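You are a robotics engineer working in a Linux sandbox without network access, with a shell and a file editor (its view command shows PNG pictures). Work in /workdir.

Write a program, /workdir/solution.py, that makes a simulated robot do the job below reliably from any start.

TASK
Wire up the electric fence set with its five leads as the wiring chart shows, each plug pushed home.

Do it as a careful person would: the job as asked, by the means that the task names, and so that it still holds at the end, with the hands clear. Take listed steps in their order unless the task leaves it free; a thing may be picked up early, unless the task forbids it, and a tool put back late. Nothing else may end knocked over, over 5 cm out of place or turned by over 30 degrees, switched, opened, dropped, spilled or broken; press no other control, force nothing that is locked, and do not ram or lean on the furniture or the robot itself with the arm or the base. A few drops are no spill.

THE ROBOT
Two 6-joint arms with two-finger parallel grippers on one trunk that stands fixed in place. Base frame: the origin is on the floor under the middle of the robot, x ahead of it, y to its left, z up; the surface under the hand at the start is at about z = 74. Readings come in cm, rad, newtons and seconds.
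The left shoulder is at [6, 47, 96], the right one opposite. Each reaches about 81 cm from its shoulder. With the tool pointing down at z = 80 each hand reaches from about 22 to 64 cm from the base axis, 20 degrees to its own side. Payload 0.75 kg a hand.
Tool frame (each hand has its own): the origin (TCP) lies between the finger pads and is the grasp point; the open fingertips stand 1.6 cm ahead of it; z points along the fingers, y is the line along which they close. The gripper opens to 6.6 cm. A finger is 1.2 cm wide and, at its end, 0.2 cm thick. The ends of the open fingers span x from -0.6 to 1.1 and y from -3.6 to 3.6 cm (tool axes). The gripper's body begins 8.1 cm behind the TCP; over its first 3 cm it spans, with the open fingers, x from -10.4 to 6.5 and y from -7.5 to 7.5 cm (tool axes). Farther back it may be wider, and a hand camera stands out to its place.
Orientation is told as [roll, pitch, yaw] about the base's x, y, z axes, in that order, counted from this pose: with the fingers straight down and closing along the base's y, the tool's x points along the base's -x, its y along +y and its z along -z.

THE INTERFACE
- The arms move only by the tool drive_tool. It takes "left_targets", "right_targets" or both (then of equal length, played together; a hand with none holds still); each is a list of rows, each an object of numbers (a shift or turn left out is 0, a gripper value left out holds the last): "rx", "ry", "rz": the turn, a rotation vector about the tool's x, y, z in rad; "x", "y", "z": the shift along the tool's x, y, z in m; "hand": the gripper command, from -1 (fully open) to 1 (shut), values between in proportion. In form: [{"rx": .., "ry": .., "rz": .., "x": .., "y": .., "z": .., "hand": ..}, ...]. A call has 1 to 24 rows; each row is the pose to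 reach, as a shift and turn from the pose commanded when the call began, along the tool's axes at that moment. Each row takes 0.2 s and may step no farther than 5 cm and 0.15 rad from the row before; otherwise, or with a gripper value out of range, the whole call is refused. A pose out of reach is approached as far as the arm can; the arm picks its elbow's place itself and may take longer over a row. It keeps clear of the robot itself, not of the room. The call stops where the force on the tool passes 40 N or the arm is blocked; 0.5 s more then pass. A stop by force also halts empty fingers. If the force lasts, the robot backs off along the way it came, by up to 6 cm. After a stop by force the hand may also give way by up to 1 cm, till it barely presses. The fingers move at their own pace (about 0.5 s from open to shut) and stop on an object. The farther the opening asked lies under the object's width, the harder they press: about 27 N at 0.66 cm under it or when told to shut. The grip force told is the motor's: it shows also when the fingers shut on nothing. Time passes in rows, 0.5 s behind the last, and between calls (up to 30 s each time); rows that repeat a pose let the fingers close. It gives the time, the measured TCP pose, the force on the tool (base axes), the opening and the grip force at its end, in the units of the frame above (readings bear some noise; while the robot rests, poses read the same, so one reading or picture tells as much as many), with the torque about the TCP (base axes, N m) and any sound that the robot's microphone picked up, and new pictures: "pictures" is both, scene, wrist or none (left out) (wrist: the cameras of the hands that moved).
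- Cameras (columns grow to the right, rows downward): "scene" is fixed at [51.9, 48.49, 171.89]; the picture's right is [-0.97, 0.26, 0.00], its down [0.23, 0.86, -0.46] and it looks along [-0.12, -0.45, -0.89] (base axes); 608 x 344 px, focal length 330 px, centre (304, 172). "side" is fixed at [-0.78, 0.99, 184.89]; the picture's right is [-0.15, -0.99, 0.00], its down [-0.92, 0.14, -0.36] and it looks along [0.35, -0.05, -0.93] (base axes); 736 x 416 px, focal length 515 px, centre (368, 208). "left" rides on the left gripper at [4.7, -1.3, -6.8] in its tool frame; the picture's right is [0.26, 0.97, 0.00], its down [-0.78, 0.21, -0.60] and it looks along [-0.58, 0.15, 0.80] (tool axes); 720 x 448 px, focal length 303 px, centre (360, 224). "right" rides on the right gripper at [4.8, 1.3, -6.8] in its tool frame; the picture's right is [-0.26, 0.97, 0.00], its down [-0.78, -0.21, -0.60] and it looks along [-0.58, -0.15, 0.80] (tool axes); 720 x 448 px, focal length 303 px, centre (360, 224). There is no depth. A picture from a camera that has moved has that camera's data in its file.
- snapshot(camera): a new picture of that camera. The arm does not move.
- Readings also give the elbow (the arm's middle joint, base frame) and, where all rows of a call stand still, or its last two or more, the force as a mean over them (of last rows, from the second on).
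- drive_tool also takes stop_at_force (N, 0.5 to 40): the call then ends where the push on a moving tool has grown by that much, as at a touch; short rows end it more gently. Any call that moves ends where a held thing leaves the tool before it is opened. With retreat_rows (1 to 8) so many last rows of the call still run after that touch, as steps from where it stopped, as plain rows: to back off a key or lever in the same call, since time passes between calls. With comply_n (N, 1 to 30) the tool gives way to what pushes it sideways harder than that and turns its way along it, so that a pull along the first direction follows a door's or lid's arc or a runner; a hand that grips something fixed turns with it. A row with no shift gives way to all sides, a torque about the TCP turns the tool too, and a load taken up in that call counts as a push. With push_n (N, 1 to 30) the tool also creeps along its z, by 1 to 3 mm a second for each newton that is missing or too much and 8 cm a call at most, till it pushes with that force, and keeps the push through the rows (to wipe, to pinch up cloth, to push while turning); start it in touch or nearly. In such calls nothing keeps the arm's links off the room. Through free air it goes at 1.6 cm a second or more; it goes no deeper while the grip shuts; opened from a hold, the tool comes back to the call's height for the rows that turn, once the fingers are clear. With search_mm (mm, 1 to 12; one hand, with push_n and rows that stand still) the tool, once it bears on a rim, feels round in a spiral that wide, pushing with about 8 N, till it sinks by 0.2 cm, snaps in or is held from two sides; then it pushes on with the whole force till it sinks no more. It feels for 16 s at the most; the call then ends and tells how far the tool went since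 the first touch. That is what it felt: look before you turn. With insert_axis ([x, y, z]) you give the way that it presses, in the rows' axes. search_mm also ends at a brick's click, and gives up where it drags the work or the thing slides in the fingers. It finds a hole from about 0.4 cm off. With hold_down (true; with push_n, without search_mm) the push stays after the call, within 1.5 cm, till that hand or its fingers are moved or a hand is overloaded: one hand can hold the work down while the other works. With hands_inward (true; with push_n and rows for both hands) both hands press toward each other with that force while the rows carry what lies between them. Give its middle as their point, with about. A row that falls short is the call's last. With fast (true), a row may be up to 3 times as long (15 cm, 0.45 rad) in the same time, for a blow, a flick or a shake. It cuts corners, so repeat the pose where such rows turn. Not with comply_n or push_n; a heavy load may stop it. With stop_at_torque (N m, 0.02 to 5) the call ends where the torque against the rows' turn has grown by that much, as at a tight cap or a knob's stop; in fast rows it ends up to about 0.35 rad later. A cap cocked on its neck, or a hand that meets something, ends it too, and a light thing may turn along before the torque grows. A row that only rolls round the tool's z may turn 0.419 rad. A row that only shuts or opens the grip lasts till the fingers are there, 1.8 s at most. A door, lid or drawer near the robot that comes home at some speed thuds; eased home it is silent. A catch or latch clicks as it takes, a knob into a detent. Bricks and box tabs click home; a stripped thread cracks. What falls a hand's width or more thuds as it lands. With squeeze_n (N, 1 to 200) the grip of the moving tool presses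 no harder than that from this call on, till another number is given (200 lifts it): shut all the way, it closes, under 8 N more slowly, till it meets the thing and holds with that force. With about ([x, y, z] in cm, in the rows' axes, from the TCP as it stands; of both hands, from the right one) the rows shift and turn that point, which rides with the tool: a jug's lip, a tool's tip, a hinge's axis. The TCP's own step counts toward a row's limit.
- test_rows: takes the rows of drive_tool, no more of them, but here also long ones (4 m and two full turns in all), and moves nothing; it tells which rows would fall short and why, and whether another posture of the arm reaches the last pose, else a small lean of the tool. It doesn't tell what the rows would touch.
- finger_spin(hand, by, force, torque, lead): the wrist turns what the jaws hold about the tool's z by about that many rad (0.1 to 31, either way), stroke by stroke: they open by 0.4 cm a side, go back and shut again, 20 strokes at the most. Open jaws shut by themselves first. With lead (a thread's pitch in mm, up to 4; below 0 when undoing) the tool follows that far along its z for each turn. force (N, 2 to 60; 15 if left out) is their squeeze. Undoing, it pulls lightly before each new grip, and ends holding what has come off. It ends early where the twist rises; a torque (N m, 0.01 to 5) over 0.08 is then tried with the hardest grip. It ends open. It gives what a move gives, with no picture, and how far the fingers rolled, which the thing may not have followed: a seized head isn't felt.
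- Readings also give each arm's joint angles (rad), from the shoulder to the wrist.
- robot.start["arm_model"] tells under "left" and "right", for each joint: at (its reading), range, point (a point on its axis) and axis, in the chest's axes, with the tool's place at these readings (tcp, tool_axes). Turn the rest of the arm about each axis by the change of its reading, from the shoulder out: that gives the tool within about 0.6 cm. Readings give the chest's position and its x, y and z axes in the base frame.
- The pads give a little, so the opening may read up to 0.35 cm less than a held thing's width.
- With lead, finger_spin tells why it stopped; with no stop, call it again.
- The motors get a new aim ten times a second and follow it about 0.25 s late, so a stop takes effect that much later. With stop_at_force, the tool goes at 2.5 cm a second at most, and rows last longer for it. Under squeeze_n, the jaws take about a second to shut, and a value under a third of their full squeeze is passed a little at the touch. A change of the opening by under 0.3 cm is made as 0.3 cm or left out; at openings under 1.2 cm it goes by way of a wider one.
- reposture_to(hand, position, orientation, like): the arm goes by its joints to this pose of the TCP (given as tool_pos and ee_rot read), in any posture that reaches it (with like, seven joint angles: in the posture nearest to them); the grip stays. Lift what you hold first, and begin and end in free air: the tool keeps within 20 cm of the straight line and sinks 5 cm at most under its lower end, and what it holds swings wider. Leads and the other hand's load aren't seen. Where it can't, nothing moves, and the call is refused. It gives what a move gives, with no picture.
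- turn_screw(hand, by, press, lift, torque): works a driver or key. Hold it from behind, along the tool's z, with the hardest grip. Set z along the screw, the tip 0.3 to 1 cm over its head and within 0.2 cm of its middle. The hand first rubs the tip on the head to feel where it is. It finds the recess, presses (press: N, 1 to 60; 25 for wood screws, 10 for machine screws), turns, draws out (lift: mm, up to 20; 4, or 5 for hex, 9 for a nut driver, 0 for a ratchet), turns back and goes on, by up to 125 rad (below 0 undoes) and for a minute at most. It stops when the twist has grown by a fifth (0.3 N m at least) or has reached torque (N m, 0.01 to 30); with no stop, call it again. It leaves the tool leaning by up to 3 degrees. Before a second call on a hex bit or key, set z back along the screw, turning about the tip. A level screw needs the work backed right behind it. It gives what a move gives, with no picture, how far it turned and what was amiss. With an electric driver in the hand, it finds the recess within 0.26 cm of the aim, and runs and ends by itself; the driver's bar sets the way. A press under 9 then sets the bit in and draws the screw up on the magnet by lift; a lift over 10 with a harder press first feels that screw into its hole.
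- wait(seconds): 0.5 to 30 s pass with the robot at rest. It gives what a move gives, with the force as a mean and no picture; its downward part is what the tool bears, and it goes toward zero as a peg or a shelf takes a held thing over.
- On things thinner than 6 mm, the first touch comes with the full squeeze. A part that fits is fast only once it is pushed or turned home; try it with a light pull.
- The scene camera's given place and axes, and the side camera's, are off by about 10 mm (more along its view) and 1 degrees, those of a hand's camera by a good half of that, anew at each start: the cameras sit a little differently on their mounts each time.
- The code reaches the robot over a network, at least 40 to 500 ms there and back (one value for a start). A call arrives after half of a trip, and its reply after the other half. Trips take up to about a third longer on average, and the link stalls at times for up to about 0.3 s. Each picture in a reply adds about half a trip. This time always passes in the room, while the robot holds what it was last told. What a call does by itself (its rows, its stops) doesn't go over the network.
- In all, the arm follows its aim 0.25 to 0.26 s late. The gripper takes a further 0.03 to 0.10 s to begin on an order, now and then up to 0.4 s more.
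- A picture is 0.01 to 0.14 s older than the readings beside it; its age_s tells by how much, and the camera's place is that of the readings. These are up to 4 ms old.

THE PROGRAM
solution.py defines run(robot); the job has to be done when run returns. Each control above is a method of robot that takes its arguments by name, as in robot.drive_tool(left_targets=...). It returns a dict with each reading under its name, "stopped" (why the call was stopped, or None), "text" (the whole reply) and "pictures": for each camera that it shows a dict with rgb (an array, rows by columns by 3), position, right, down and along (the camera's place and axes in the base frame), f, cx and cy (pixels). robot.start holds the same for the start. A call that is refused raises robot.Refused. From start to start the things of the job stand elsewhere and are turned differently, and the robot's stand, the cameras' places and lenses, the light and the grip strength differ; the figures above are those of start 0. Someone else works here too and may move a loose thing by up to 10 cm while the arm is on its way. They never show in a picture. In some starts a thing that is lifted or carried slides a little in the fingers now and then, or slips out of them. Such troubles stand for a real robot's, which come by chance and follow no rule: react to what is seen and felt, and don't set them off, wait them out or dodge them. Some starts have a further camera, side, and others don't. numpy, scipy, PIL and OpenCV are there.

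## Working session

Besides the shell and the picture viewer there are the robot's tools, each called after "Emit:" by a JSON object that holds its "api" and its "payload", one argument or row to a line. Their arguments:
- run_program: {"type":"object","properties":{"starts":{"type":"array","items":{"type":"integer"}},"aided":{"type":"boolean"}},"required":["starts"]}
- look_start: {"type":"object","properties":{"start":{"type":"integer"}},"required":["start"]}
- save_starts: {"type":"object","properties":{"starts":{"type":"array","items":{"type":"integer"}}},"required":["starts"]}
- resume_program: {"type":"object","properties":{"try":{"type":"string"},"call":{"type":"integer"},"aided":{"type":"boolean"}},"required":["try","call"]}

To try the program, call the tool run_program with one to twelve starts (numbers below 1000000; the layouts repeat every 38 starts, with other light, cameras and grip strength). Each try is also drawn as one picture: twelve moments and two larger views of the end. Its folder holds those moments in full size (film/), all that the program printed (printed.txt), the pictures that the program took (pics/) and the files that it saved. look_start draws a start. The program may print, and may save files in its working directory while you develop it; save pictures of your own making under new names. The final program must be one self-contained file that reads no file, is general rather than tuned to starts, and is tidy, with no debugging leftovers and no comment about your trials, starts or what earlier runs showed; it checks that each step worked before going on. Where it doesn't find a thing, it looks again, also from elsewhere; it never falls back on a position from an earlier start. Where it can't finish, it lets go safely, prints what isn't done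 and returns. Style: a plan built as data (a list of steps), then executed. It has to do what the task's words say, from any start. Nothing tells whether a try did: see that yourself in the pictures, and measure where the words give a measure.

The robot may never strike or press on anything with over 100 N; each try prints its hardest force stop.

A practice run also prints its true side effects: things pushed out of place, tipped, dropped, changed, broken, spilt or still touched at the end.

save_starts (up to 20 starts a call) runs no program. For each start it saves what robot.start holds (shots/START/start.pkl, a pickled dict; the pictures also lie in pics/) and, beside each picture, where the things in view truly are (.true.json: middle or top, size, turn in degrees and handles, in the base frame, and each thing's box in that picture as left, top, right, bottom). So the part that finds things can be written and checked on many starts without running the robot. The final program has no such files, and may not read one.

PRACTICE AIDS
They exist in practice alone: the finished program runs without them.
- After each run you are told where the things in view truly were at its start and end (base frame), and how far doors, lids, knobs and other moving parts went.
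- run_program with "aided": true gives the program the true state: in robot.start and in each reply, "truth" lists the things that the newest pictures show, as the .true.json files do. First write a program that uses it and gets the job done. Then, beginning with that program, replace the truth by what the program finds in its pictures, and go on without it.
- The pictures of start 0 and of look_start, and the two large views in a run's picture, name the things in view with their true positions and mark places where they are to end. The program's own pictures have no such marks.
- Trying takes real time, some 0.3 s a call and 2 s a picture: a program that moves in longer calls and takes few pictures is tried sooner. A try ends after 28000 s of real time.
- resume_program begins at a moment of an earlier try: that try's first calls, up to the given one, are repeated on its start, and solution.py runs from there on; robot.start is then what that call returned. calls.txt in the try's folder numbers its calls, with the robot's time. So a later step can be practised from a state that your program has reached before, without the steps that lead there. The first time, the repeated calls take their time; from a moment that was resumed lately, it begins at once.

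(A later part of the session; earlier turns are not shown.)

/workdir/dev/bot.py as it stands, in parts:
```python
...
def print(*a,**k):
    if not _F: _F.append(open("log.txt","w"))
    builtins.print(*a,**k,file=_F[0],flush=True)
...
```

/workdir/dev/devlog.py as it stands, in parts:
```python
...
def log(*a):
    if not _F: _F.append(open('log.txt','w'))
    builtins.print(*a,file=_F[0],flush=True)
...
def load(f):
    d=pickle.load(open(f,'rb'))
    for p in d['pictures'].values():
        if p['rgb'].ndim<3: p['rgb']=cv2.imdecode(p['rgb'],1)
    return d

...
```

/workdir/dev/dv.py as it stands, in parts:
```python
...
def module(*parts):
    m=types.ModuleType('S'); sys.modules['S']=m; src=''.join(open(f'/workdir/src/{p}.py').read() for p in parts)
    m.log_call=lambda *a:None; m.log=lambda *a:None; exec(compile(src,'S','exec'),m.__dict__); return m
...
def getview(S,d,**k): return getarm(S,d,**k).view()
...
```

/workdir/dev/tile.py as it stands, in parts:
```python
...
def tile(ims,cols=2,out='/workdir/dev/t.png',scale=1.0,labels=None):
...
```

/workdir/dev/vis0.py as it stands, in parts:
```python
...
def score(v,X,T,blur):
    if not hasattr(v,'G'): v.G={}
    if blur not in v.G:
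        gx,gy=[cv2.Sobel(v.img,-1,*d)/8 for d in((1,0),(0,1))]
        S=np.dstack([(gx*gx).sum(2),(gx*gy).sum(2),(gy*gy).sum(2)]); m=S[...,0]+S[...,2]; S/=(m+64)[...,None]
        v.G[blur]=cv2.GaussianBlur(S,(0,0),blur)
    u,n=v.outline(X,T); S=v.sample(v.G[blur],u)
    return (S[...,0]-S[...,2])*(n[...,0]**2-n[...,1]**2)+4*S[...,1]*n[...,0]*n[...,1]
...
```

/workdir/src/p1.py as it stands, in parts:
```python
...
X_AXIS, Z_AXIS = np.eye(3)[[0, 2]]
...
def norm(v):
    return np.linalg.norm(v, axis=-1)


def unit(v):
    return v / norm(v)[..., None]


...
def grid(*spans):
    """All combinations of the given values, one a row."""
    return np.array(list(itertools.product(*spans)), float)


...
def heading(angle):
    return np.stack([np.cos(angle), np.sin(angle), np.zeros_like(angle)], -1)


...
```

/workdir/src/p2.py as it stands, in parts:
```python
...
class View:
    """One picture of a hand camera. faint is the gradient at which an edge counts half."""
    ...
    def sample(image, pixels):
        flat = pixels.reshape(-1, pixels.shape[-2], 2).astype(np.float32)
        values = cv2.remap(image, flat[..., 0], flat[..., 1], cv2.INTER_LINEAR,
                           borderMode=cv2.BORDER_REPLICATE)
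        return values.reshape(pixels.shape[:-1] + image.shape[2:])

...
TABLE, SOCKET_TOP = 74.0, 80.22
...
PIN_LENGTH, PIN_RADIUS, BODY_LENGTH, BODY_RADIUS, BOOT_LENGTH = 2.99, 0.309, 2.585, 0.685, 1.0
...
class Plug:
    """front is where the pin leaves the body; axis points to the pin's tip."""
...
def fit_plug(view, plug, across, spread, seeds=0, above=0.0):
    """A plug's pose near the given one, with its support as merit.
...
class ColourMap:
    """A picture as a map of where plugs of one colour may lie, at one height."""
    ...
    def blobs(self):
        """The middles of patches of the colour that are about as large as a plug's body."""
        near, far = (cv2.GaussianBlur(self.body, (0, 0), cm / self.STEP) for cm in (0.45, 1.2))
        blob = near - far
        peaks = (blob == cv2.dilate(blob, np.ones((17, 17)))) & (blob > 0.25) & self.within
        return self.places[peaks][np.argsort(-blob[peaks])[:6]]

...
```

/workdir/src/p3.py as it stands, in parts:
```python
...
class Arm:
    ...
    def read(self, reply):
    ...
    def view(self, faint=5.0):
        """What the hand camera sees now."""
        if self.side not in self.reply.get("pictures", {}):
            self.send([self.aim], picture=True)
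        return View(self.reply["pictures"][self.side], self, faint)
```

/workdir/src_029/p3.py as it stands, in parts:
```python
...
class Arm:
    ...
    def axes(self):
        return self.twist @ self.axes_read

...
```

```bash
cd /workdir; ls shots | tr '\n' ' '; ls shots/0 shots/0/pics; cat dev/dv.py; python - <<'E'
import json,glob
f=sorted(glob.glob('/workdir/shots/0/pics/*.true.json'))
print(f); print(json.dumps(json.load(open(f[0])))[:1200])
E
```

```text
0 1 10 11 12 13 14 15 16 17 18 19 2 20 21 22 23 24 25 26 27 28 29 3 30 31 32 33 34 35 36 37 4 5 6 7 8 9 shots/0:
pics
start.pkl

shots/0/pics:
000_left.json
000_left.png
000_left.true.json
000_right.json
000_right.png
000_right.true.json
000_scene.json
000_scene.png
000_scene.true.json
000_side.json
000_side.png
000_side.true.json
import sys; sys.path.insert(0,'/workdir/dev'); sys.path.insert(0,'/workdir')
import numpy as np, cv2, glob, pickle, types, time
from devlog import load; from tile import tile
def module(*parts):
    m=types.ModuleType('S'); sys.modules['S']=m; src=''.join(open(f'/workdir/src/{p}.py').read() for p in parts)
    m.log_call=lambda *a:None; m.log=lambda *a:None; exec(compile(src,'S','exec'),m.__dict__); return m
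def getarm(S,d,h=None):
    if isinstance(d,str): d=load(d)
    h=h or d['side']; a=S.Arm(types.SimpleNamespace(start=d),h)
    a.adopt(S.Calibration(*d['cal'])); return a
def getview(S,d,**k): return getarm(S,d,**k).view()
def draw(v,pts,box=None,k=3,pad=20):
    U=np.vstack([v.project(np.reshape(p,(-1,3))) for p in pts])
    if box is None: box=[max(0,int(U[:,0].min())-pad),max(0,int(U[:,1].min())-pad),max(30,int(U[:,0].max())+pad),max(30,int(U[:,1].max())+pad)]
    im=cv2.resize(v.image.astype(np.uint8)[box[1]:box[3],box[0]:box[2]],None,fx=k,fy=k,interpolation=cv2.INTER_CUBIC)
    for u in U: cv2.circle(im,tuple(np.round(((u-box[:2]+0.5)*k-0.5)*4).astype(int).tolist()),5,(255,0,255),-1,cv2.LINE_AA,2)
    return im
['/workdir/shots/0/pics/000_left.true.json', '/workdir/shots/0/pics/000_right.true.json', '/workdir/shots/0/pics/000_scene.true.json', '/workdir/shots/0/pics/000_side.true.json']
{"time_s": 0.0, "things": [{"name": "yellow lead", "centre": [39.0, 19.0, 74.3], "corners": [[37.1, 4.5, 74.7], [40.9, 33.5, 74.7], [40.9, 33.5, 74.7], [37.1, 4.5, 74.7]], "top_z": 74.7, "box": [360, 136, 551, 205]}, {"name": "yellow jack plug", "centre": [41.3, 36.5, 74.7], "size": [1.4, 1.4, 6.6], "yaw": 172.0, "tilt": 90, "foot_top_z": [74.0, 75.4], "box": [547, 202, 586, 219]}, {"name": "yellow jack plug", "centre": [36.7, 1.5, 74.7], "size": [1.4, 1.4, 6.6], "yaw": 172.0, "tilt": 90, "foot_top_z": [74.0, 75.4], "box": [308, 116, 362, 140]}, {"name": "blue lead", "centre": [43.2, 21.0, 74.3], "corners": [[42.4, 6.5, 74.7], [45.2, 35.6, 74.7], [45.2, 35.6, 74.7], [42.4, 6.5, 74.7]], "top_z": 74.7, "box": [366, 178, 546, 231]}, {"name": "blue jack plug", "centre": [45.6, 38.7, 74.7], "size": [1.4, 1.4, 6.6], "yaw": 174.0, "tilt": 90, "foot_top_z": [73.9, 75.5], "box": [545, 228, 580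, 242]}, {"name": "blue jack plug", "centre": [42.0, 3.4, 74.7], "size": [1.4, 1.4, 6.6], "yaw": 174.0, "tilt": 90, "foot_top_z": [74.0, 75.4], "box": [318, 162, 367, 181]}, {"name": "black lead", "centre": [29.2, -7.1, 74.3], "corners": [[29.3, -18.2, 74.7], [29.1, 4.0, 74.7], [29.1, 4.0, 74.7], [29.3
```

```bash
cd /workdir; cat > dev/lay.py <<'E'
import json,glob,numpy as np,itertools
import matplotlib; 
E
python - <<'E'
import json,glob,numpy as np,itertools
def segd(a,b,c,d):
    P=np.linspace(a,b,60); Q=np.linspace(c,d,60); return np.linalg.norm(P[:,None]-Q,axis=-1).min()
def cr(a,b,c,d):
    f=lambda p,q,r:(q-p)[0]*(r-p)[1]-(q-p)[1]*(r-p)[0]
    return f(a,b,c)*f(a,b,d)<0 and f(c,d,a)*f(c,d,b)<0
for s in range(38):
    P={}
    for f in glob.glob(f'/workdir/shots/{s}/pics/*.true.json'):
        for t in json.load(open(f))['things']:
            if 'jack plug' in t['name']: P.setdefault(t['name'].split()[0],set()).add(tuple(t['centre']))
    P={k:np.array(sorted(v)) for k,v in P.items()}
    out=[]
    for a,b in itertools.combinations(P,2):
        if len(P[a])==2 and len(P[b])==2:
            A,B=P[a][:,:2],P[b][:,:2]
            if cr(*A,*B): out.append(f'{a}X{b}')
            elif segd(*A,*B)<3: out.append(f'{a}~{b}{segd(*A,*B):.1f}')
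    print(s,sum(map(len,P.values())),' '.join(out), 'zmax',max(v[:,2].max() for v in P.values()))
E
```

```text
0 10  zmax 74.7
1 10  zmax 74.7
2 10 black~red1.1 zmax 74.7
3 10  zmax 74.7
4 10 blackXred zmax 74.7
5 10  zmax 74.7
6 10 redXgreen zmax 74.7
7 10  zmax 74.7
8 10  zmax 74.7
9 10 blueXblack red~green1.2 zmax 74.7
10 10 red~green0.7 zmax 74.7
11 10  zmax 74.7
12 10 redXgreen zmax 74.7
13 10 yellow~black1.3 zmax 74.7
14 10 blue~black1.9 redXgreen zmax 74.7
15 10 blue~black0.4 zmax 74.7
16 10  zmax 74.7
17 10  zmax 74.7
18 10 black~red0.8 zmax 74.7
19 10 black~red1.2 zmax 74.7
20 10 blue~black0.6 zmax 74.7
21 10 blue~black2.1 zmax 74.7
22 10 redXgreen zmax 74.7
23 10  zmax 74.7
24 10  zmax 74.7
25 10 blue~black0.2 red~green1.8 zmax 74.7
26 10  zmax 74.7
27 10 black~red1.0 zmax 74.7
28 10 black~red0.6 zmax 74.7
29 10 black~red1.4 zmax 74.7
30 10 blue~black1.9 zmax 74.7
31 10 yellowXblue zmax 74.7
32 10  zmax 74.7
33 10 redXgreen zmax 74.7
34 10  zmax 74.7
35 10 black~red1.6 zmax 74.7
36 10  zmax 74.7
37 10 red~green0.4 zmax 74.7
```

```bash
cd /workdir/dev; python - <<'E'
from dv import *
import json
ims=[];lab=[]
for s,(a,b) in {4:('black','red'),6:('red','green'),9:('blue','black'),12:('red','green'),14:('red','green'),22:('red','green'),31:('yellow','blue'),33:('red','green'),15:('blue','black'),25:('blue','black'),37:('red','green'),28:('black','red')}.items():
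    best=None
    for f in glob.glob(f'../shots/{s}/pics/*.true.json'):
        T=[t for t in json.load(open(f))['things'] if t['name'] in (a+' jack plug',b+' jack plug')]
        if len(T)==4:
            B=np.array([t['box'] for t in T]); box=[B[:,0].min(),B[:,1].min(),B[:,2].max(),B[:,3].max()]
            if best is None or box[2]-box[0]>best[0][2]-best[0][0]: best=(box,f)
    box,f=best; im=cv2.imread(f.replace('.true.json','.png'))[...,::-1]
    im=im[max(0,box[1]-10):box[3]+10,max(0,box[0]-10):box[2]+10]
    k=min(600/im.shape[1],210/im.shape[0]); im=cv2.resize(im,None,fx=k,fy=k,interpolation=cv2.INTER_CUBIC)
    c=np.zeros((210,600,3),np.uint8); c[:im.shape[0],:im.shape[1]]=im[:210,:600]; ims.append(c); lab.append(str(s))
tile(ims,2,labels=lab,scale=1)
E
```

```text
Traceback (most recent call last):
  File "<stdin>", line 9, in <module>
KeyError: 'box'
```

View /workdir/dev/t.png

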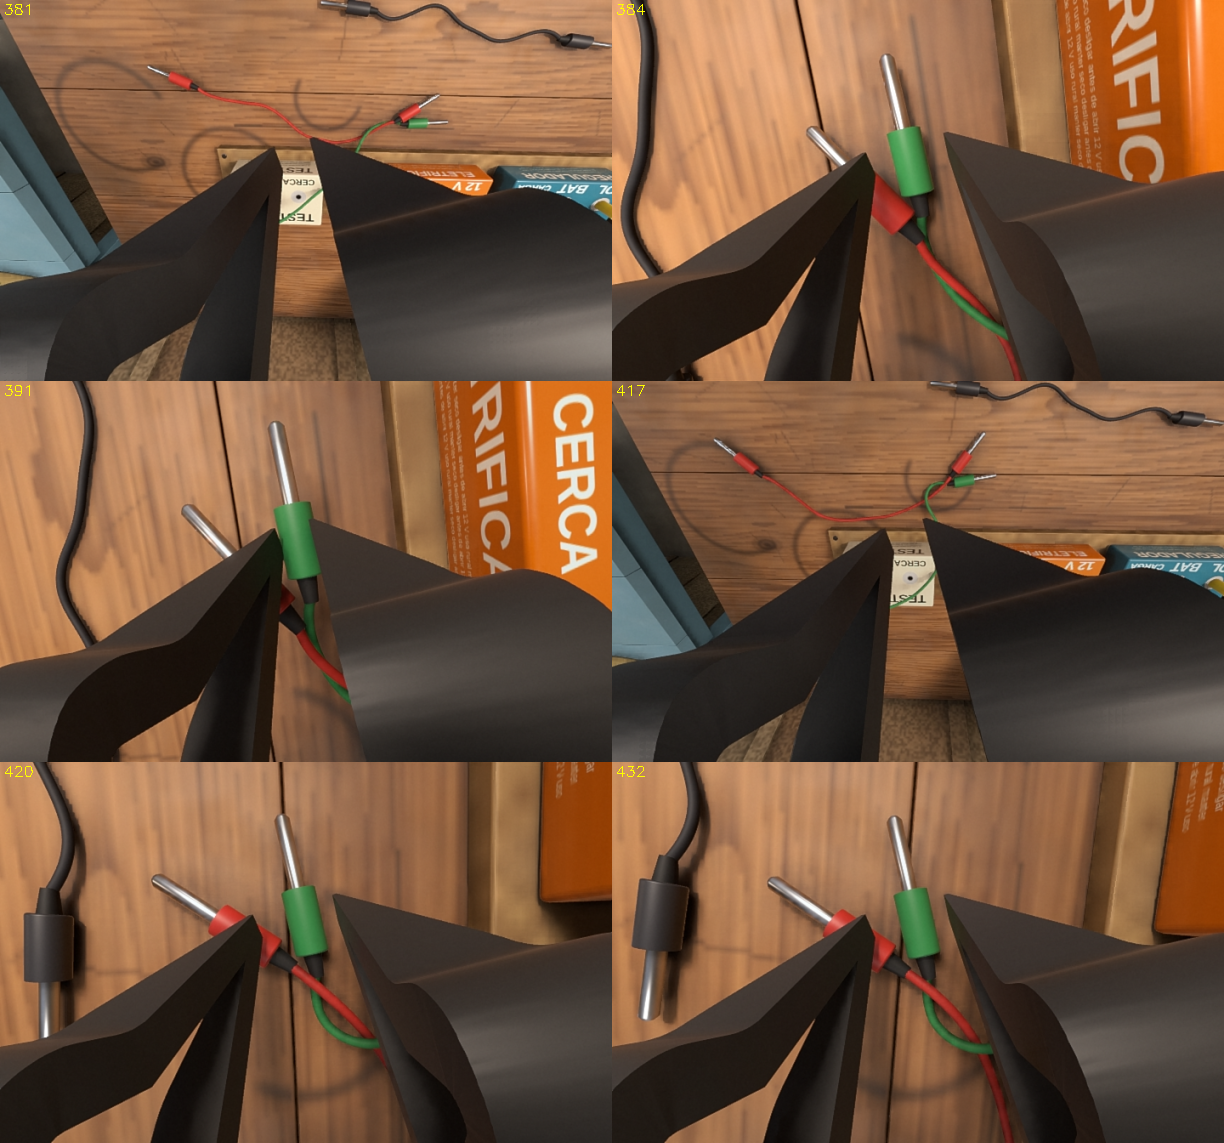

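```bash
cd /workdir/dev; python - <<'E'
from dv import *
import json
ims=[];lab=[]
for s,(a,b) in {4:('black','red'),6:('red','green'),9:('blue','black'),12:('red','green'),14:('red','green'),22:('red','green'),31:('yellow','blue'),33:('red','green'),15:('blue','black'),25:('blue','black'),37:('red','green'),28:('black','red')}.items():
    best=None
    for f in glob.glob(f'../shots/{s}/pics/*s[ci]*.true.json'):
        T=[t for t in json.load(open(f))['things'] if t['name'] in (a+' jack plug',b+' jack plug') and t.get('box')]
        if len(T)>=2:
            B=np.array([t['box'] for t in T]); box=[B[:,0].min(),B[:,1].min(),B[:,2].max(),B[:,3].max()]
            if best is None or box[2]-box[0]>best[0][2]-best[0][0]: best=(box,f)
    box,f=best; im=cv2.imread(f.replace('.true.json','.png'))[...,::-1]
    im=im[max(0,box[1]-10):box[3]+10,max(0,box[0]-10):box[2]+10]
    k=min(600/im.shape[1],210/im.shape[0]); im=cv2.resize(im,None,fx=k,fy=k,interpolation=cv2.INTER_CUBIC)
    c=np.zeros((210,600,3),np.uint8); c[:im.shape[0],:im.shape[1]]=im[:210,:600]; ims.append(c); lab.append(str(s))
tile(ims,2,labels=lab,scale=1)
E
```

```text
(no output)
```

View /workdir/dev/t.png

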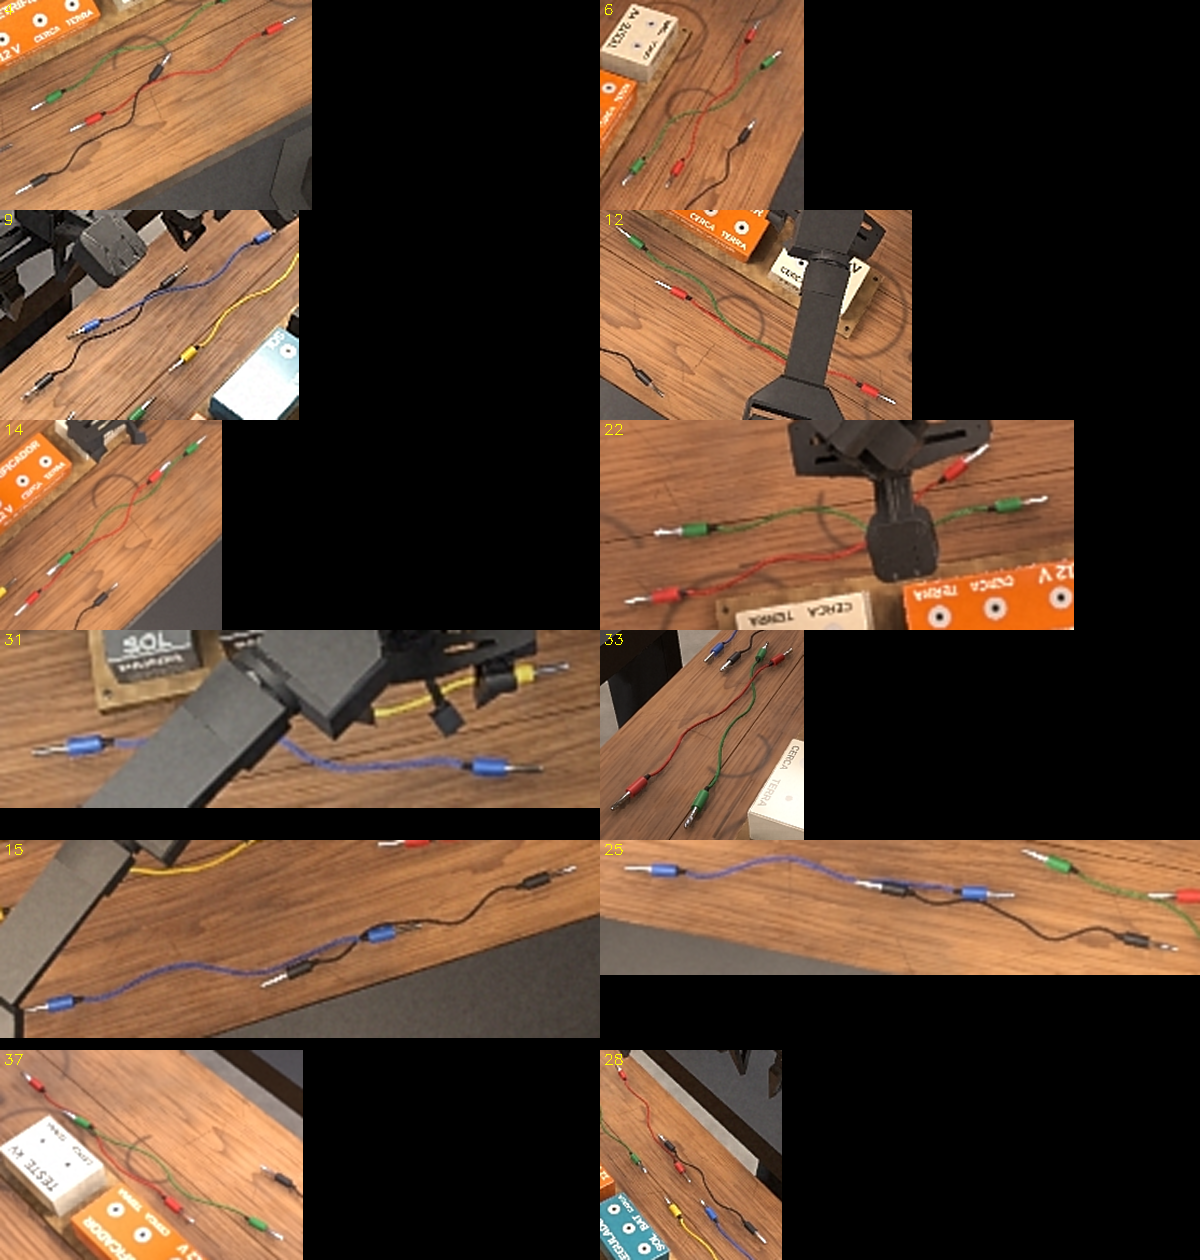

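```bash
cd /workdir/dev; cat > ds.py <<'E'
# features of both readings of every blob, with labels from the truth
from dv import *
import re
S=module('p1','p2','p3'); g=S.__dict__; globals().update({k:g[k] for k in ('Plug','unit','norm','heading','grid','fit_plug','ColourMap','Z_AXIS','View','BODY_LENGTH','BODY_RADIUS','TABLE')})
part=int(sys.argv[1]); out=[]
def feats(C,fronts,axes):
    camera=C.view.place; sides=unit(np.cross(fronts-camera,axes))
    def mean(image,alongs,acrosses=(0,)):
        along,across=grid(alongs,acrosses).T[...,None]
        rays=fronts[:,None]+along*axes[:,None]+across*sides[:,None]-camera
        spots=camera+rays*(C.height-camera[2])/np.minimum(rays[...,2:],-0.1)
        return View.sample(image,(spots-C.places[0,0])[...,1::-1]/C.STEP).mean(1)
    length,pin=np.linspace(-2.4,-0.25,6),np.linspace(0.9,2.7,6)
    return dict(body=mean(C.body,length,(-0.45,0,0.45))-mean(C.body,length,(-1.2,1.2)),
      metal=mean(C.grey,pin,(-0.15,0.15))-mean(C.grey,pin,(-0.9,0.9)),
      cpin=mean(C.body,pin),cfar=mean(C.body,(3.6,4.0)),boot=mean(C.black,(-3.0,-3.3)),
      bpin=mean(C.black,(0.4,0.7)),bpin2=mean(C.black,(0.4,0.7),(-0.15,0,0.15)),cord=mean(C.body,(-4.0,-4.4),(-0.15,0,0.15)),
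      seen=mean(C.seen,np.linspace(-3,2,6),(-0.7,0.7)))
runs=sorted(glob.glob('../runs/037_*')+glob.glob('../runs/029_*'))[part::2]
for run in runs:
    L=open(run+'/log.txt').read().split('\n'); n=0; jobs=[]
    for l in L:
        m=re.match(r'  \[(\d+)\].*PIC',l)
        if m: n=int(m[1])
        m=re.match(r'     candidate (\w+)',l)
        if m and n>15 and (n,m[1]) not in jobs: jobs.append((n,m[1]))
    for j,(n,col) in enumerate(jobs):
        if col!='black' and j%3: continue
        d=load(f'{run}/d/{n:04d}.pkl'); v=getview(S,d)
        T=[t for t in d.get('truth',[]) if t['name']==col+' jack plug']
        kind='far' if v.place[2]>100 else 'near' if v.opening>2 else 'side'
        c=v.tool_place[:2]; low,high=(c-8,c+8) if kind=='near' else (np.array([17,-85.]),np.array([50,50.]))
        C=ColourMap(v,col,low,high,TABLE+BODY_RADIUS)
        turn,slide,sway=grid(np.radians(range(0,360,6)),np.linspace(-0.9,0.9,7),(-0.15,0,0.15)).T[...,None]
        for b,blob in enumerate(C.blobs()):
            t=min(T,key=lambda t:norm(np.array(t['centre'][:2])-blob[:2])) if T else None
            real=t is not None and norm(np.array(t['centre'][:2])-blob[:2])<3.2
            if real and t['centre'][2]>77: continue
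            dip=0 if not real else max(0,np.radians(90-t['tilt'])); dip=0.45*round(dip/0.45)
            ray=blob-v.place; axes=np.cos(dip)*heading(turn[:,0])-np.sin(dip)*Z_AXIS; sides=unit(np.cross(ray,axes))
            fronts=blob+ray/ray[2]*max(0,4*np.sin(dip)-0.4)+(slide+BODY_LENGTH/2)*axes+sway*sides
            F=feats(C,fronts,axes); m=(F['body']+0.5*F['metal']-0.25*(F['cpin']+F['cfar'])+0.2*F['boot'])*(F['seen']>0.7)*(F['body']>0.45)
            if m.max()<=0: continue
            rev=np.cos(turn[:,0]-turn[m.argmax()])<0
            for k in (m.argmax(),(m*rev).argmax()):
                if m[k]<=0: continue
                p=fit_plug(v,Plug(fronts[k],axes[k]),sides[k],(0.4,0.3,0.3+1.2*dip,0.12,0.06+0.25*dip),1)
                f={a:float(x[0]) for a,x in feats(C,p.front[None],p.axis[None]).items()}
                ag=unit(p.axis[:2])@[np.sin(np.radians(t['yaw'])),-np.cos(np.radians(t['yaw']))] if real else 0
                out.append(dict(f,run=run[8:],n=n,col=col,kind=kind,blob=b,real=real,agree=ag,support=p.merit,pre=m[k],front=p.front,axis=p.axis,dip=dip))
    pickle.dump(out,open(f'ds{part}.pkl','wb')); print(run,len(out),flush=True)
E
(OMP_NUM_THREADS=1 python ds.py 0 > ds0.log 2>&1 &) ; time OMP_NUM_THREADS=1 python ds.py 1; cat ds0.log
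```

```text
Traceback (most recent call last):
  File "/workdir/dev/ds.py", line 29, in <module>
    d=load(f'{run}/d/{n:04d}.pkl'); v=getview(S,d)
                                      ~~~~~~~^^^^^
  File "/workdir/dev/dv.py", line 11, in getview
    def getview(S,d,**k): return getarm(S,d,**k).view()
                                 ~~~~~~^^^^^^^^^
  File "/workdir/dev/dv.py", line 10, in getarm
    a.adopt(S.Calibration(*d['cal'])); return a
                           ~^^^^^^^
KeyError: 'cal'Traceback (most recent call last):
  File "/workdir/dev/ds.py", line 29, in <module>
    d=load(f'{run}/d/{n:04d}.pkl'); v=getview(S,d)
                                      ~~~~~~~^^^^^
  File "/workdir/dev/dv.py", line 11, in getview
    def getview(S,d,**k): return getarm(S,d,**k).view()
                                 ~~~~~~^^^^^^^^^
  File "/workdir/dev/dv.py", line 10, in getarm
    a.adopt(S.Calibration(*d['cal'])); return a
                           ~^^^^^^^
KeyError: 'cal'

real	0m0.555s
user	0m0.413s
sys	0m0.049s
```

```bash
cd /workdir/dev; sed -i "s#+glob.glob('../runs/029_\*')##" ds.py; (OMP_NUM_THREADS=1 python ds.py 0 > ds0.log 2>&1 &) ; time OMP_NUM_THREADS=1 python ds.py 1; sleep 10; cat ds0.log
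```

```text
../runs/037_start12 89
../runs/037_start20 179
../runs/037_start3 263
../runs/037_start4 432
../runs/037_start9 504
../runs/037_start0 74
../runs/037_start15 230
../runs/037_start23 331
../runs/037_start30 417
../runs/037_start6 514
real	1m1.835s
user	1m0.715s
sys	0m0.549s
```

```bash
cd /workdir/dev; cat > ds_e.py <<'E'
import pickle,numpy as np,collections
np.set_printoptions(precision=2,suppress=True,linewidth=200)
D=pickle.load(open('ds0.pkl','rb'))+pickle.load(open('ds1.pkl','rb'))
K=['body','metal','cpin','cfar','boot','bpin','cord','support']
for blk in (1,0):
  print('black' if blk else 'others',K)
  for name,sel in (('right',lambda d:d['real'] and d['agree']>0.8),('rev',lambda d:d['real'] and d['agree']<-0.8),('none',lambda d:not d['real'])):
    for kind in ('far','side','near'):
        X=np.array([[d[k] for k in K] for d in D if sel(d) and (d['col']=='black')==blk and d['kind']==kind])
        if len(X): print(f'{name:5} {kind:4} {len(X):3}',' '.join('%5.2f/%5.2f/%5.2f|'%tuple(c) for c in np.percentile(X,[3,50,97],axis=0).T))
G=collections.defaultdict(list)
for d in D:
    if d['real']: G[d['run'],d['n'],d['col'],d['blob']].append(d)
def ev(name,score):
    r=[]
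    for k,g in G.items():
        R=[d for d in g if d['agree']>0.8]; W=[d for d in g if d['agree']<-0.8]
        if R and W: r.append((score(R[0])/max(score(W[0]),1e-3),score(R[0]),k))
    r.sort(); print(name,len(r),[(round(a,2),round(b,2),k[0][9:],k[1],k[2][:3]) for a,b,k in r[:7]])
    N=sorted(((score(d),d['run'][9:],d['n'],d['col'][:3]) for d in D if not d['real']),reverse=True); print('   neg',[(round(a,2),*b) for a,*b in N[:8]])
    P=sorted(((score(d),d['run'][9:],d['n'],d['col'][:3]) for d in D if d['real'] and d['agree']>0.9)); print('   pos',[(round(a,2),*b) for a,*b in P[:10]])
old=lambda d:(d['body']+0.5*d['metal']-0.25*(d['cpin']+d['cfar'])+0.2*d['boot'])*d['support']
ev('old',lambda d:old(d)*(d['metal']-0.4*(d['cpin']+d['cfar'])>0.1))
ev('old nogate',old)
ev('sup',lambda d:d['support'])
ev('new',lambda d:(d['body']+0.3*d['metal']-0.25*(d['cpin']+d['cfar'])+0.4*(d['boot']-d['bpin']))*d['support'])
ev('new2',lambda d:(d['body']+0.3*d['metal']-0.25*(d['cpin']+d['cfar'])+0.3*(d['boot']-d['bpin'])+0.2*d['cord'])*d['support'])
E
python ds_e.py
```

```text
black ['body', 'metal', 'cpin', 'cfar', 'boot', 'bpin', 'cord', 'support']
right far   50  0.56/ 0.94/ 1.00|  0.00/ 0.42/ 0.87|  0.00/ 0.11/ 1.00|  0.00/ 0.00/ 0.18|  0.00/ 0.21/ 1.00|  0.00/ 0.53/ 1.00|  0.00/ 0.01/ 0.56|  0.33/ 0.55/ 0.65|
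right side  26  0.22/ 0.91/ 1.00| -0.39/ 0.53/ 0.95|  0.00/ 0.04/ 1.00|  0.00/ 0.00/ 1.00|  0.00/ 1.00/ 1.00|  0.00/ 0.18/ 1.00|  0.00/ 0.06/ 0.45|  0.42/ 0.57/ 0.67|
right near  48  0.67/ 1.00/ 1.00|  0.19/ 0.62/ 0.99|  0.00/ 0.32/ 1.00|  0.00/ 0.00/ 1.00|  0.00/ 0.50/ 1.00|  0.00/ 0.89/ 1.00|  0.00/ 0.09/ 0.85|  0.35/ 0.51/ 0.74|
rev   far   52  0.57/ 0.94/ 1.00|  0.03/ 0.60/ 0.93|  0.00/ 0.01/ 0.92|  0.00/ 0.00/ 0.44|  0.00/ 0.80/ 1.00|  0.00/ 0.01/ 1.00|  0.00/ 0.01/ 0.41|  0.41/ 0.56/ 0.68|
rev   side  28  0.44/ 0.83/ 1.00| -0.01/ 0.55/ 0.95|  0.00/ 0.11/ 0.64|  0.00/ 0.00/ 0.96|  0.00/ 0.39/ 1.00|  0.00/ 0.03/ 1.00|  0.00/ 0.05/ 0.62|  0.37/ 0.54/ 0.72|
rev   near  49  0.65/ 1.00/ 1.00|  0.26/ 0.53/ 0.89|  0.00/ 0.08/ 0.97|  0.00/ 0.00/ 0.68|  0.00/ 1.00/ 1.00|  0.00/ 0.01/ 1.00|  0.00/ 0.17/ 0.64|  0.39/ 0.58/ 0.72|
none  far  232 -0.49/ 0.50/ 0.99| -0.49/ 0.16/ 0.85|  0.00/ 0.38/ 1.00|  0.00/ 0.00/ 1.00|  0.00/ 0.74/ 1.00|  0.00/ 0.67/ 1.00|  0.00/ 0.39/ 1.00|  0.15/ 0.28/ 0.46|
none  side 167 -0.05/ 0.48/ 0.89| -0.45/ 0.13/ 0.88|  0.00/ 0.38/ 1.00|  0.00/ 0.00/ 1.00|  0.00/ 0.77/ 1.00|  0.00/ 0.59/ 1.00|  0.00/ 0.29/ 1.00|  0.02/ 0.24/ 0.53|
none  near  25 -0.05/ 0.60/ 1.00| -0.05/ 0.29/ 0.62|  0.00/ 0.35/ 1.00|  0.00/ 0.00/ 1.00|  0.00/ 0.48/ 1.00|  0.00/ 0.05/ 1.00|  0.00/ 0.01/ 1.00|  0.01/ 0.06/ 0.33|
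others ['body', 'metal', 'cpin', 'cfar', 'boot', 'bpin', 'cord', 'support']
right far   38  0.98/ 1.00/ 1.00|  0.00/ 0.60/ 0.90|  0.00/ 0.00/ 0.71|  0.00/ 0.00/ 0.91|  0.00/ 0.62/ 1.00|  0.00/ 0.00/ 1.00|  0.00/ 0.33/ 0.95|  0.43/ 0.55/ 0.67|
right side  28  0.86/ 1.00/ 1.00|  0.00/ 0.36/ 1.00|  0.00/ 0.03/ 0.91|  0.00/ 0.00/ 1.00|  0.00/ 0.39/ 1.00|  0.00/ 0.30/ 1.00|  0.00/ 0.00/ 0.89|  0.49/ 0.64/ 0.76|
right near  52  0.95/ 1.00/ 1.00|  0.03/ 0.34/ 0.89|  0.00/ 0.01/ 0.52|  0.00/ 0.00/ 0.95|  0.00/ 0.35/ 1.00|  0.00/ 0.19/ 1.00|  0.00/ 0.00/ 0.79|  0.49/ 0.59/ 0.79|
rev   far   38  0.96/ 1.00/ 1.00|  0.00/ 0.52/ 0.96|  0.00/ 0.05/ 0.99|  0.00/ 0.00/ 1.00|  0.00/ 0.00/ 1.00|  0.00/ 0.41/ 1.00|  0.00/ 0.00/ 0.64|  0.42/ 0.56/ 0.64|
rev   side  28  0.88/ 1.00/ 1.00|  0.00/ 0.56/ 0.96|  0.00/ 0.00/ 0.86|  0.00/ 0.00/ 0.59|  0.00/ 0.71/ 1.00|  0.00/ 0.43/ 1.00|  0.00/ 0.05/ 0.81|  0.46/ 0.62/ 0.76|
rev   near  55  0.94/ 1.00/ 1.00|  0.02/ 0.52/ 0.98|  0.00/ 0.10/ 0.90|  0.00/ 0.00/ 1.00|  0.00/ 0.02/ 1.00|  0.00/ 0.12/ 1.00|  0.00/ 0.08/ 0.69|  0.47/ 0.61/ 0.75|
none  far   40 -0.18/ 0.33/ 0.53| -0.31/ 0.00/ 0.29|  0.00/ 0.00/ 0.97|  0.00/ 0.00/ 0.56|  0.00/ 0.00/ 0.78|  0.00/ 0.00/ 0.40|  0.00/ 0.00/ 0.84|  0.19/ 0.40/ 0.51|
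none  side  13 -0.14/ 0.38/ 0.66| -0.51/ 0.00/ 0.29|  0.00/ 0.00/ 0.68|  0.00/ 0.00/ 0.48|  0.00/ 0.00/ 0.00|  0.00/ 0.00/ 0.32|  0.00/ 0.23/ 0.61|  0.39/ 0.47/ 0.54|
none  near   6  0.33/ 0.37/ 0.48| -0.14/-0.00/ 0.02|  0.00/ 0.19/ 0.92|  0.00/ 0.03/ 0.40|  0.00/ 0.00/ 0.45|  0.00/ 0.00/ 0.52|  0.00/ 0.26/ 0.79|  0.10/ 0.28/ 0.35|
old 241 [(np.float64(0.0), np.float64(0.0), '0', 180, 'gre'), (np.float64(0.0), np.float64(0.0), '0', 384, 'yel'), (np.float64(0.0), np.float64(0.0), '0', 387, 'yel'), (np.float64(0.0), np.float64(0.0), '0', 569, 'bla'), (np.float64(0.0), np.float64(0.0), '0', 618, 'red'), (np.float64(0.0), np.float64(0.0), '12', 16, 'yel'), (np.float64(0.0), np.float64(0.0), '12', 19, 'yel')]
   neg [(np.float64(0.59), '4', 798, 'bla'), (np.float64(0.46), '30', 616, 'bla'), (np.float64(0.45), '30', 669, 'bla'), (np.float64(0.44), '30', 669, 'bla'), (np.float64(0.43), '23', 538, 'bla'), (np.float64(0.41), '15', 640, 'bla'), (np.float64(0.4), '3', 557, 'bla'), (np.float64(0.38), '0', 566, 'bla')]
   pos [(np.float64(0.0), '0', 180, 'gre'), (np.float64(0.0), '0', 384, 'yel'), (np.float64(0.0), '0', 387, 'yel'), (np.float64(0.0), '0', 618, 'red'), (np.float64(0.0), '12', 16, 'yel'), (np.float64(0.0), '12', 19, 'yel'), (np.float64(0.0), '12', 178, 'gre'), (np.float64(0.0), '12', 387, 'red'), (np.float64(0.0), '12', 451, 'blu'), (np.float64(0.0), '12', 599, 'bla')]
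old nogate 241 [(np.float64(0.0), np.float64(0.0), '23', 538, 'bla'), (np.float64(0.09), np.float64(0.03), '12', 599, 'bla'), (np.float64(0.29), np.float64(0.33), '23', 171, 'yel'), (np.float64(0.31), np.float64(0.35), '3', 16, 'yel'), (np.float64(0.32), np.float64(0.41), '30', 16, 'yel'), (np.float64(0.32), np.float64(0.29), '12', 16, 'yel'), (np.float64(0.33), np.float64(0.28), '30', 285, 'red')]
   neg [(np.float64(0.59), '4', 798, 'bla'), (np.float64(0.46), '30', 616, 'bla'), (np.float64(0.45), '30', 669, 'bla'), (np.float64(0.44), '30', 669, 'bla'), (np.float64(0.43), '23', 538, 'bla'), (np.float64(0.42), '20', 508, 'bla'), (np.float64(0.41), '4', 708, 'bla'), (np.float64(0.41), '15', 640, 'bla')]
   pos [(np.float64(0.0), '23', 538, 'bla'), (np.float64(0.03), '12', 599, 'bla'), (np.float64(0.11), '4', 703, 'bla'), (np.float64(0.2), '23', 544, 'bla'), (np.float64(0.23), '15', 640, 'bla'), (np.float64(0.28), '30', 285, 'red'), (np.float64(0.29), '12', 16, 'yel'), (np.float64(0.3), '0', 618, 'red'), (np.float64(0.31), '15', 645, 'bla'), (np.float64(0.31), '4', 711, 'bla')]
sup 241 [(np.float64(0.4), np.float64(0.22), '4', 703, 'bla'), (np.float64(0.54), np.float64(0.31), '6', 718, 'bla'), (np.float64(0.55), np.float64(0.36), '9', 652, 'bla'), (np.float64(0.59), np.float64(0.42), '0', 569, 'bla'), (np.float64(0.6), np.float64(0.39), '9', 652, 'bla'), (np.float64(0.61), np.float64(0.42), '20', 510, 'bla'), (np.float64(0.62), np.float64(0.35), '4', 701, 'bla')]
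   neg [(np.float64(0.61), '12', 644, 'bla'), (np.float64(0.59), '9', 650, 'bla'), (np.float64(0.58), '3', 557, 'bla'), (np.float64(0.57), '20', 431, 'bla'), (np.float64(0.55), '3', 16, 'yel'), (np.float64(0.54), '20', 431, 'bla'), (np.float64(0.53), '20', 507, 'bla'), (np.float64(0.53), '3', 557, 'bla')]
   pos [(np.float64(0.22), '4', 703, 'bla'), (np.float64(0.31), '6', 718, 'bla'), (np.float64(0.35), '4', 701, 'bla'), (np.float64(0.36), '9', 652, 'bla'), (np.float64(0.36), '6', 487, 'red'), (np.float64(0.39), '20', 433, 'bla'), (np.float64(0.39), '9', 652, 'bla'), (np.float64(0.4), '15', 751, 'bla'), (np.float64(0.41), '20', 432, 'bla'), (np.float64(0.41), '4', 798, 'bla')]
new 241 [(np.float64(0.06), np.float64(0.01), '23', 538, 'bla'), (np.float64(0.07), np.float64(0.08), '3', 16, 'yel'), (np.float64(0.08), np.float64(0.09), '23', 171, 'yel'), (np.float64(0.09), np.float64(0.11), '30', 16, 'yel'), (np.float64(0.11), np.float64(0.09), '6', 16, 'yel'), (np.float64(0.11), np.float64(0.08), '4', 799, 'bla'), (np.float64(0.12), np.float64(0.11), '0', 618, 'red')]
   neg [(np.float64(0.48), '23', 618, 'bla'), (np.float64(0.47), '12', 644, 'bla'), (np.float64(0.41), '30', 616, 'bla'), (np.float64(0.4), '4', 798, 'bla'), (np.float64(0.38), '12', 644, 'bla'), (np.float64(0.38), '4', 707, 'bla'), (np.float64(0.36), '20', 91, 'yel'), (np.float64(0.36), '0', 567, 'bla')]
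   pos [(np.float64(0.01), '23', 538, 'bla'), (np.float64(0.02), '12', 599, 'bla'), (np.float64(0.08), '3', 16, 'yel'), (np.float64(0.09), '23', 171, 'yel'), (np.float64(0.09), '6', 16, 'yel'), (np.float64(0.11), '0', 618, 'red'), (np.float64(0.11), '30', 16, 'yel'), (np.float64(0.12), '4', 703, 'bla'), (np.float64(0.12), '30', 285, 'red'), (np.float64(0.14), '30', 669, 'bla')]
new2 241 [(np.float64(0.11), np.float64(0.02), '23', 538, 'bla'), (np.float64(0.13), np.float64(0.15), '23', 171, 'yel'), (np.float64(0.13), np.float64(0.15), '3', 16, 'yel'), (np.float64(0.14), np.float64(0.19), '30', 16, 'yel'), (np.float64(0.15), np.float64(0.11), '4', 799, 'bla'), (np.float64(0.17), np.float64(0.03), '12', 599, 'bla'), (np.float64(0.17), np.float64(0.15), '6', 16, 'yel')]
   neg [(np.float64(0.52), '23', 618, 'bla'), (np.float64(0.52), '12', 644, 'bla'), (np.float64(0.49), '4', 798, 'bla'), (np.float64(0.45), '30', 616, 'bla'), (np.float64(0.44), '20', 508, 'bla'), (np.float64(0.42), '4', 707, 'bla'), (np.float64(0.42), '12', 644, 'bla'), (np.float64(0.41), '30', 669, 'bla')]
   pos [(np.float64(0.02), '23', 538, 'bla'), (np.float64(0.03), '12', 599, 'bla'), (np.float64(0.11), '4', 703, 'bla'), (np.float64(0.15), '3', 16, 'yel'), (np.float64(0.15), '23', 171, 'yel'), (np.float64(0.15), '6', 16, 'yel'), (np.float64(0.16), '0', 618, 'red'), (np.float64(0.16), '30', 285, 'red'), (np.float64(0.18), '30', 669, 'bla'), (np.float64(0.19), '30', 16, 'yel')]
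```

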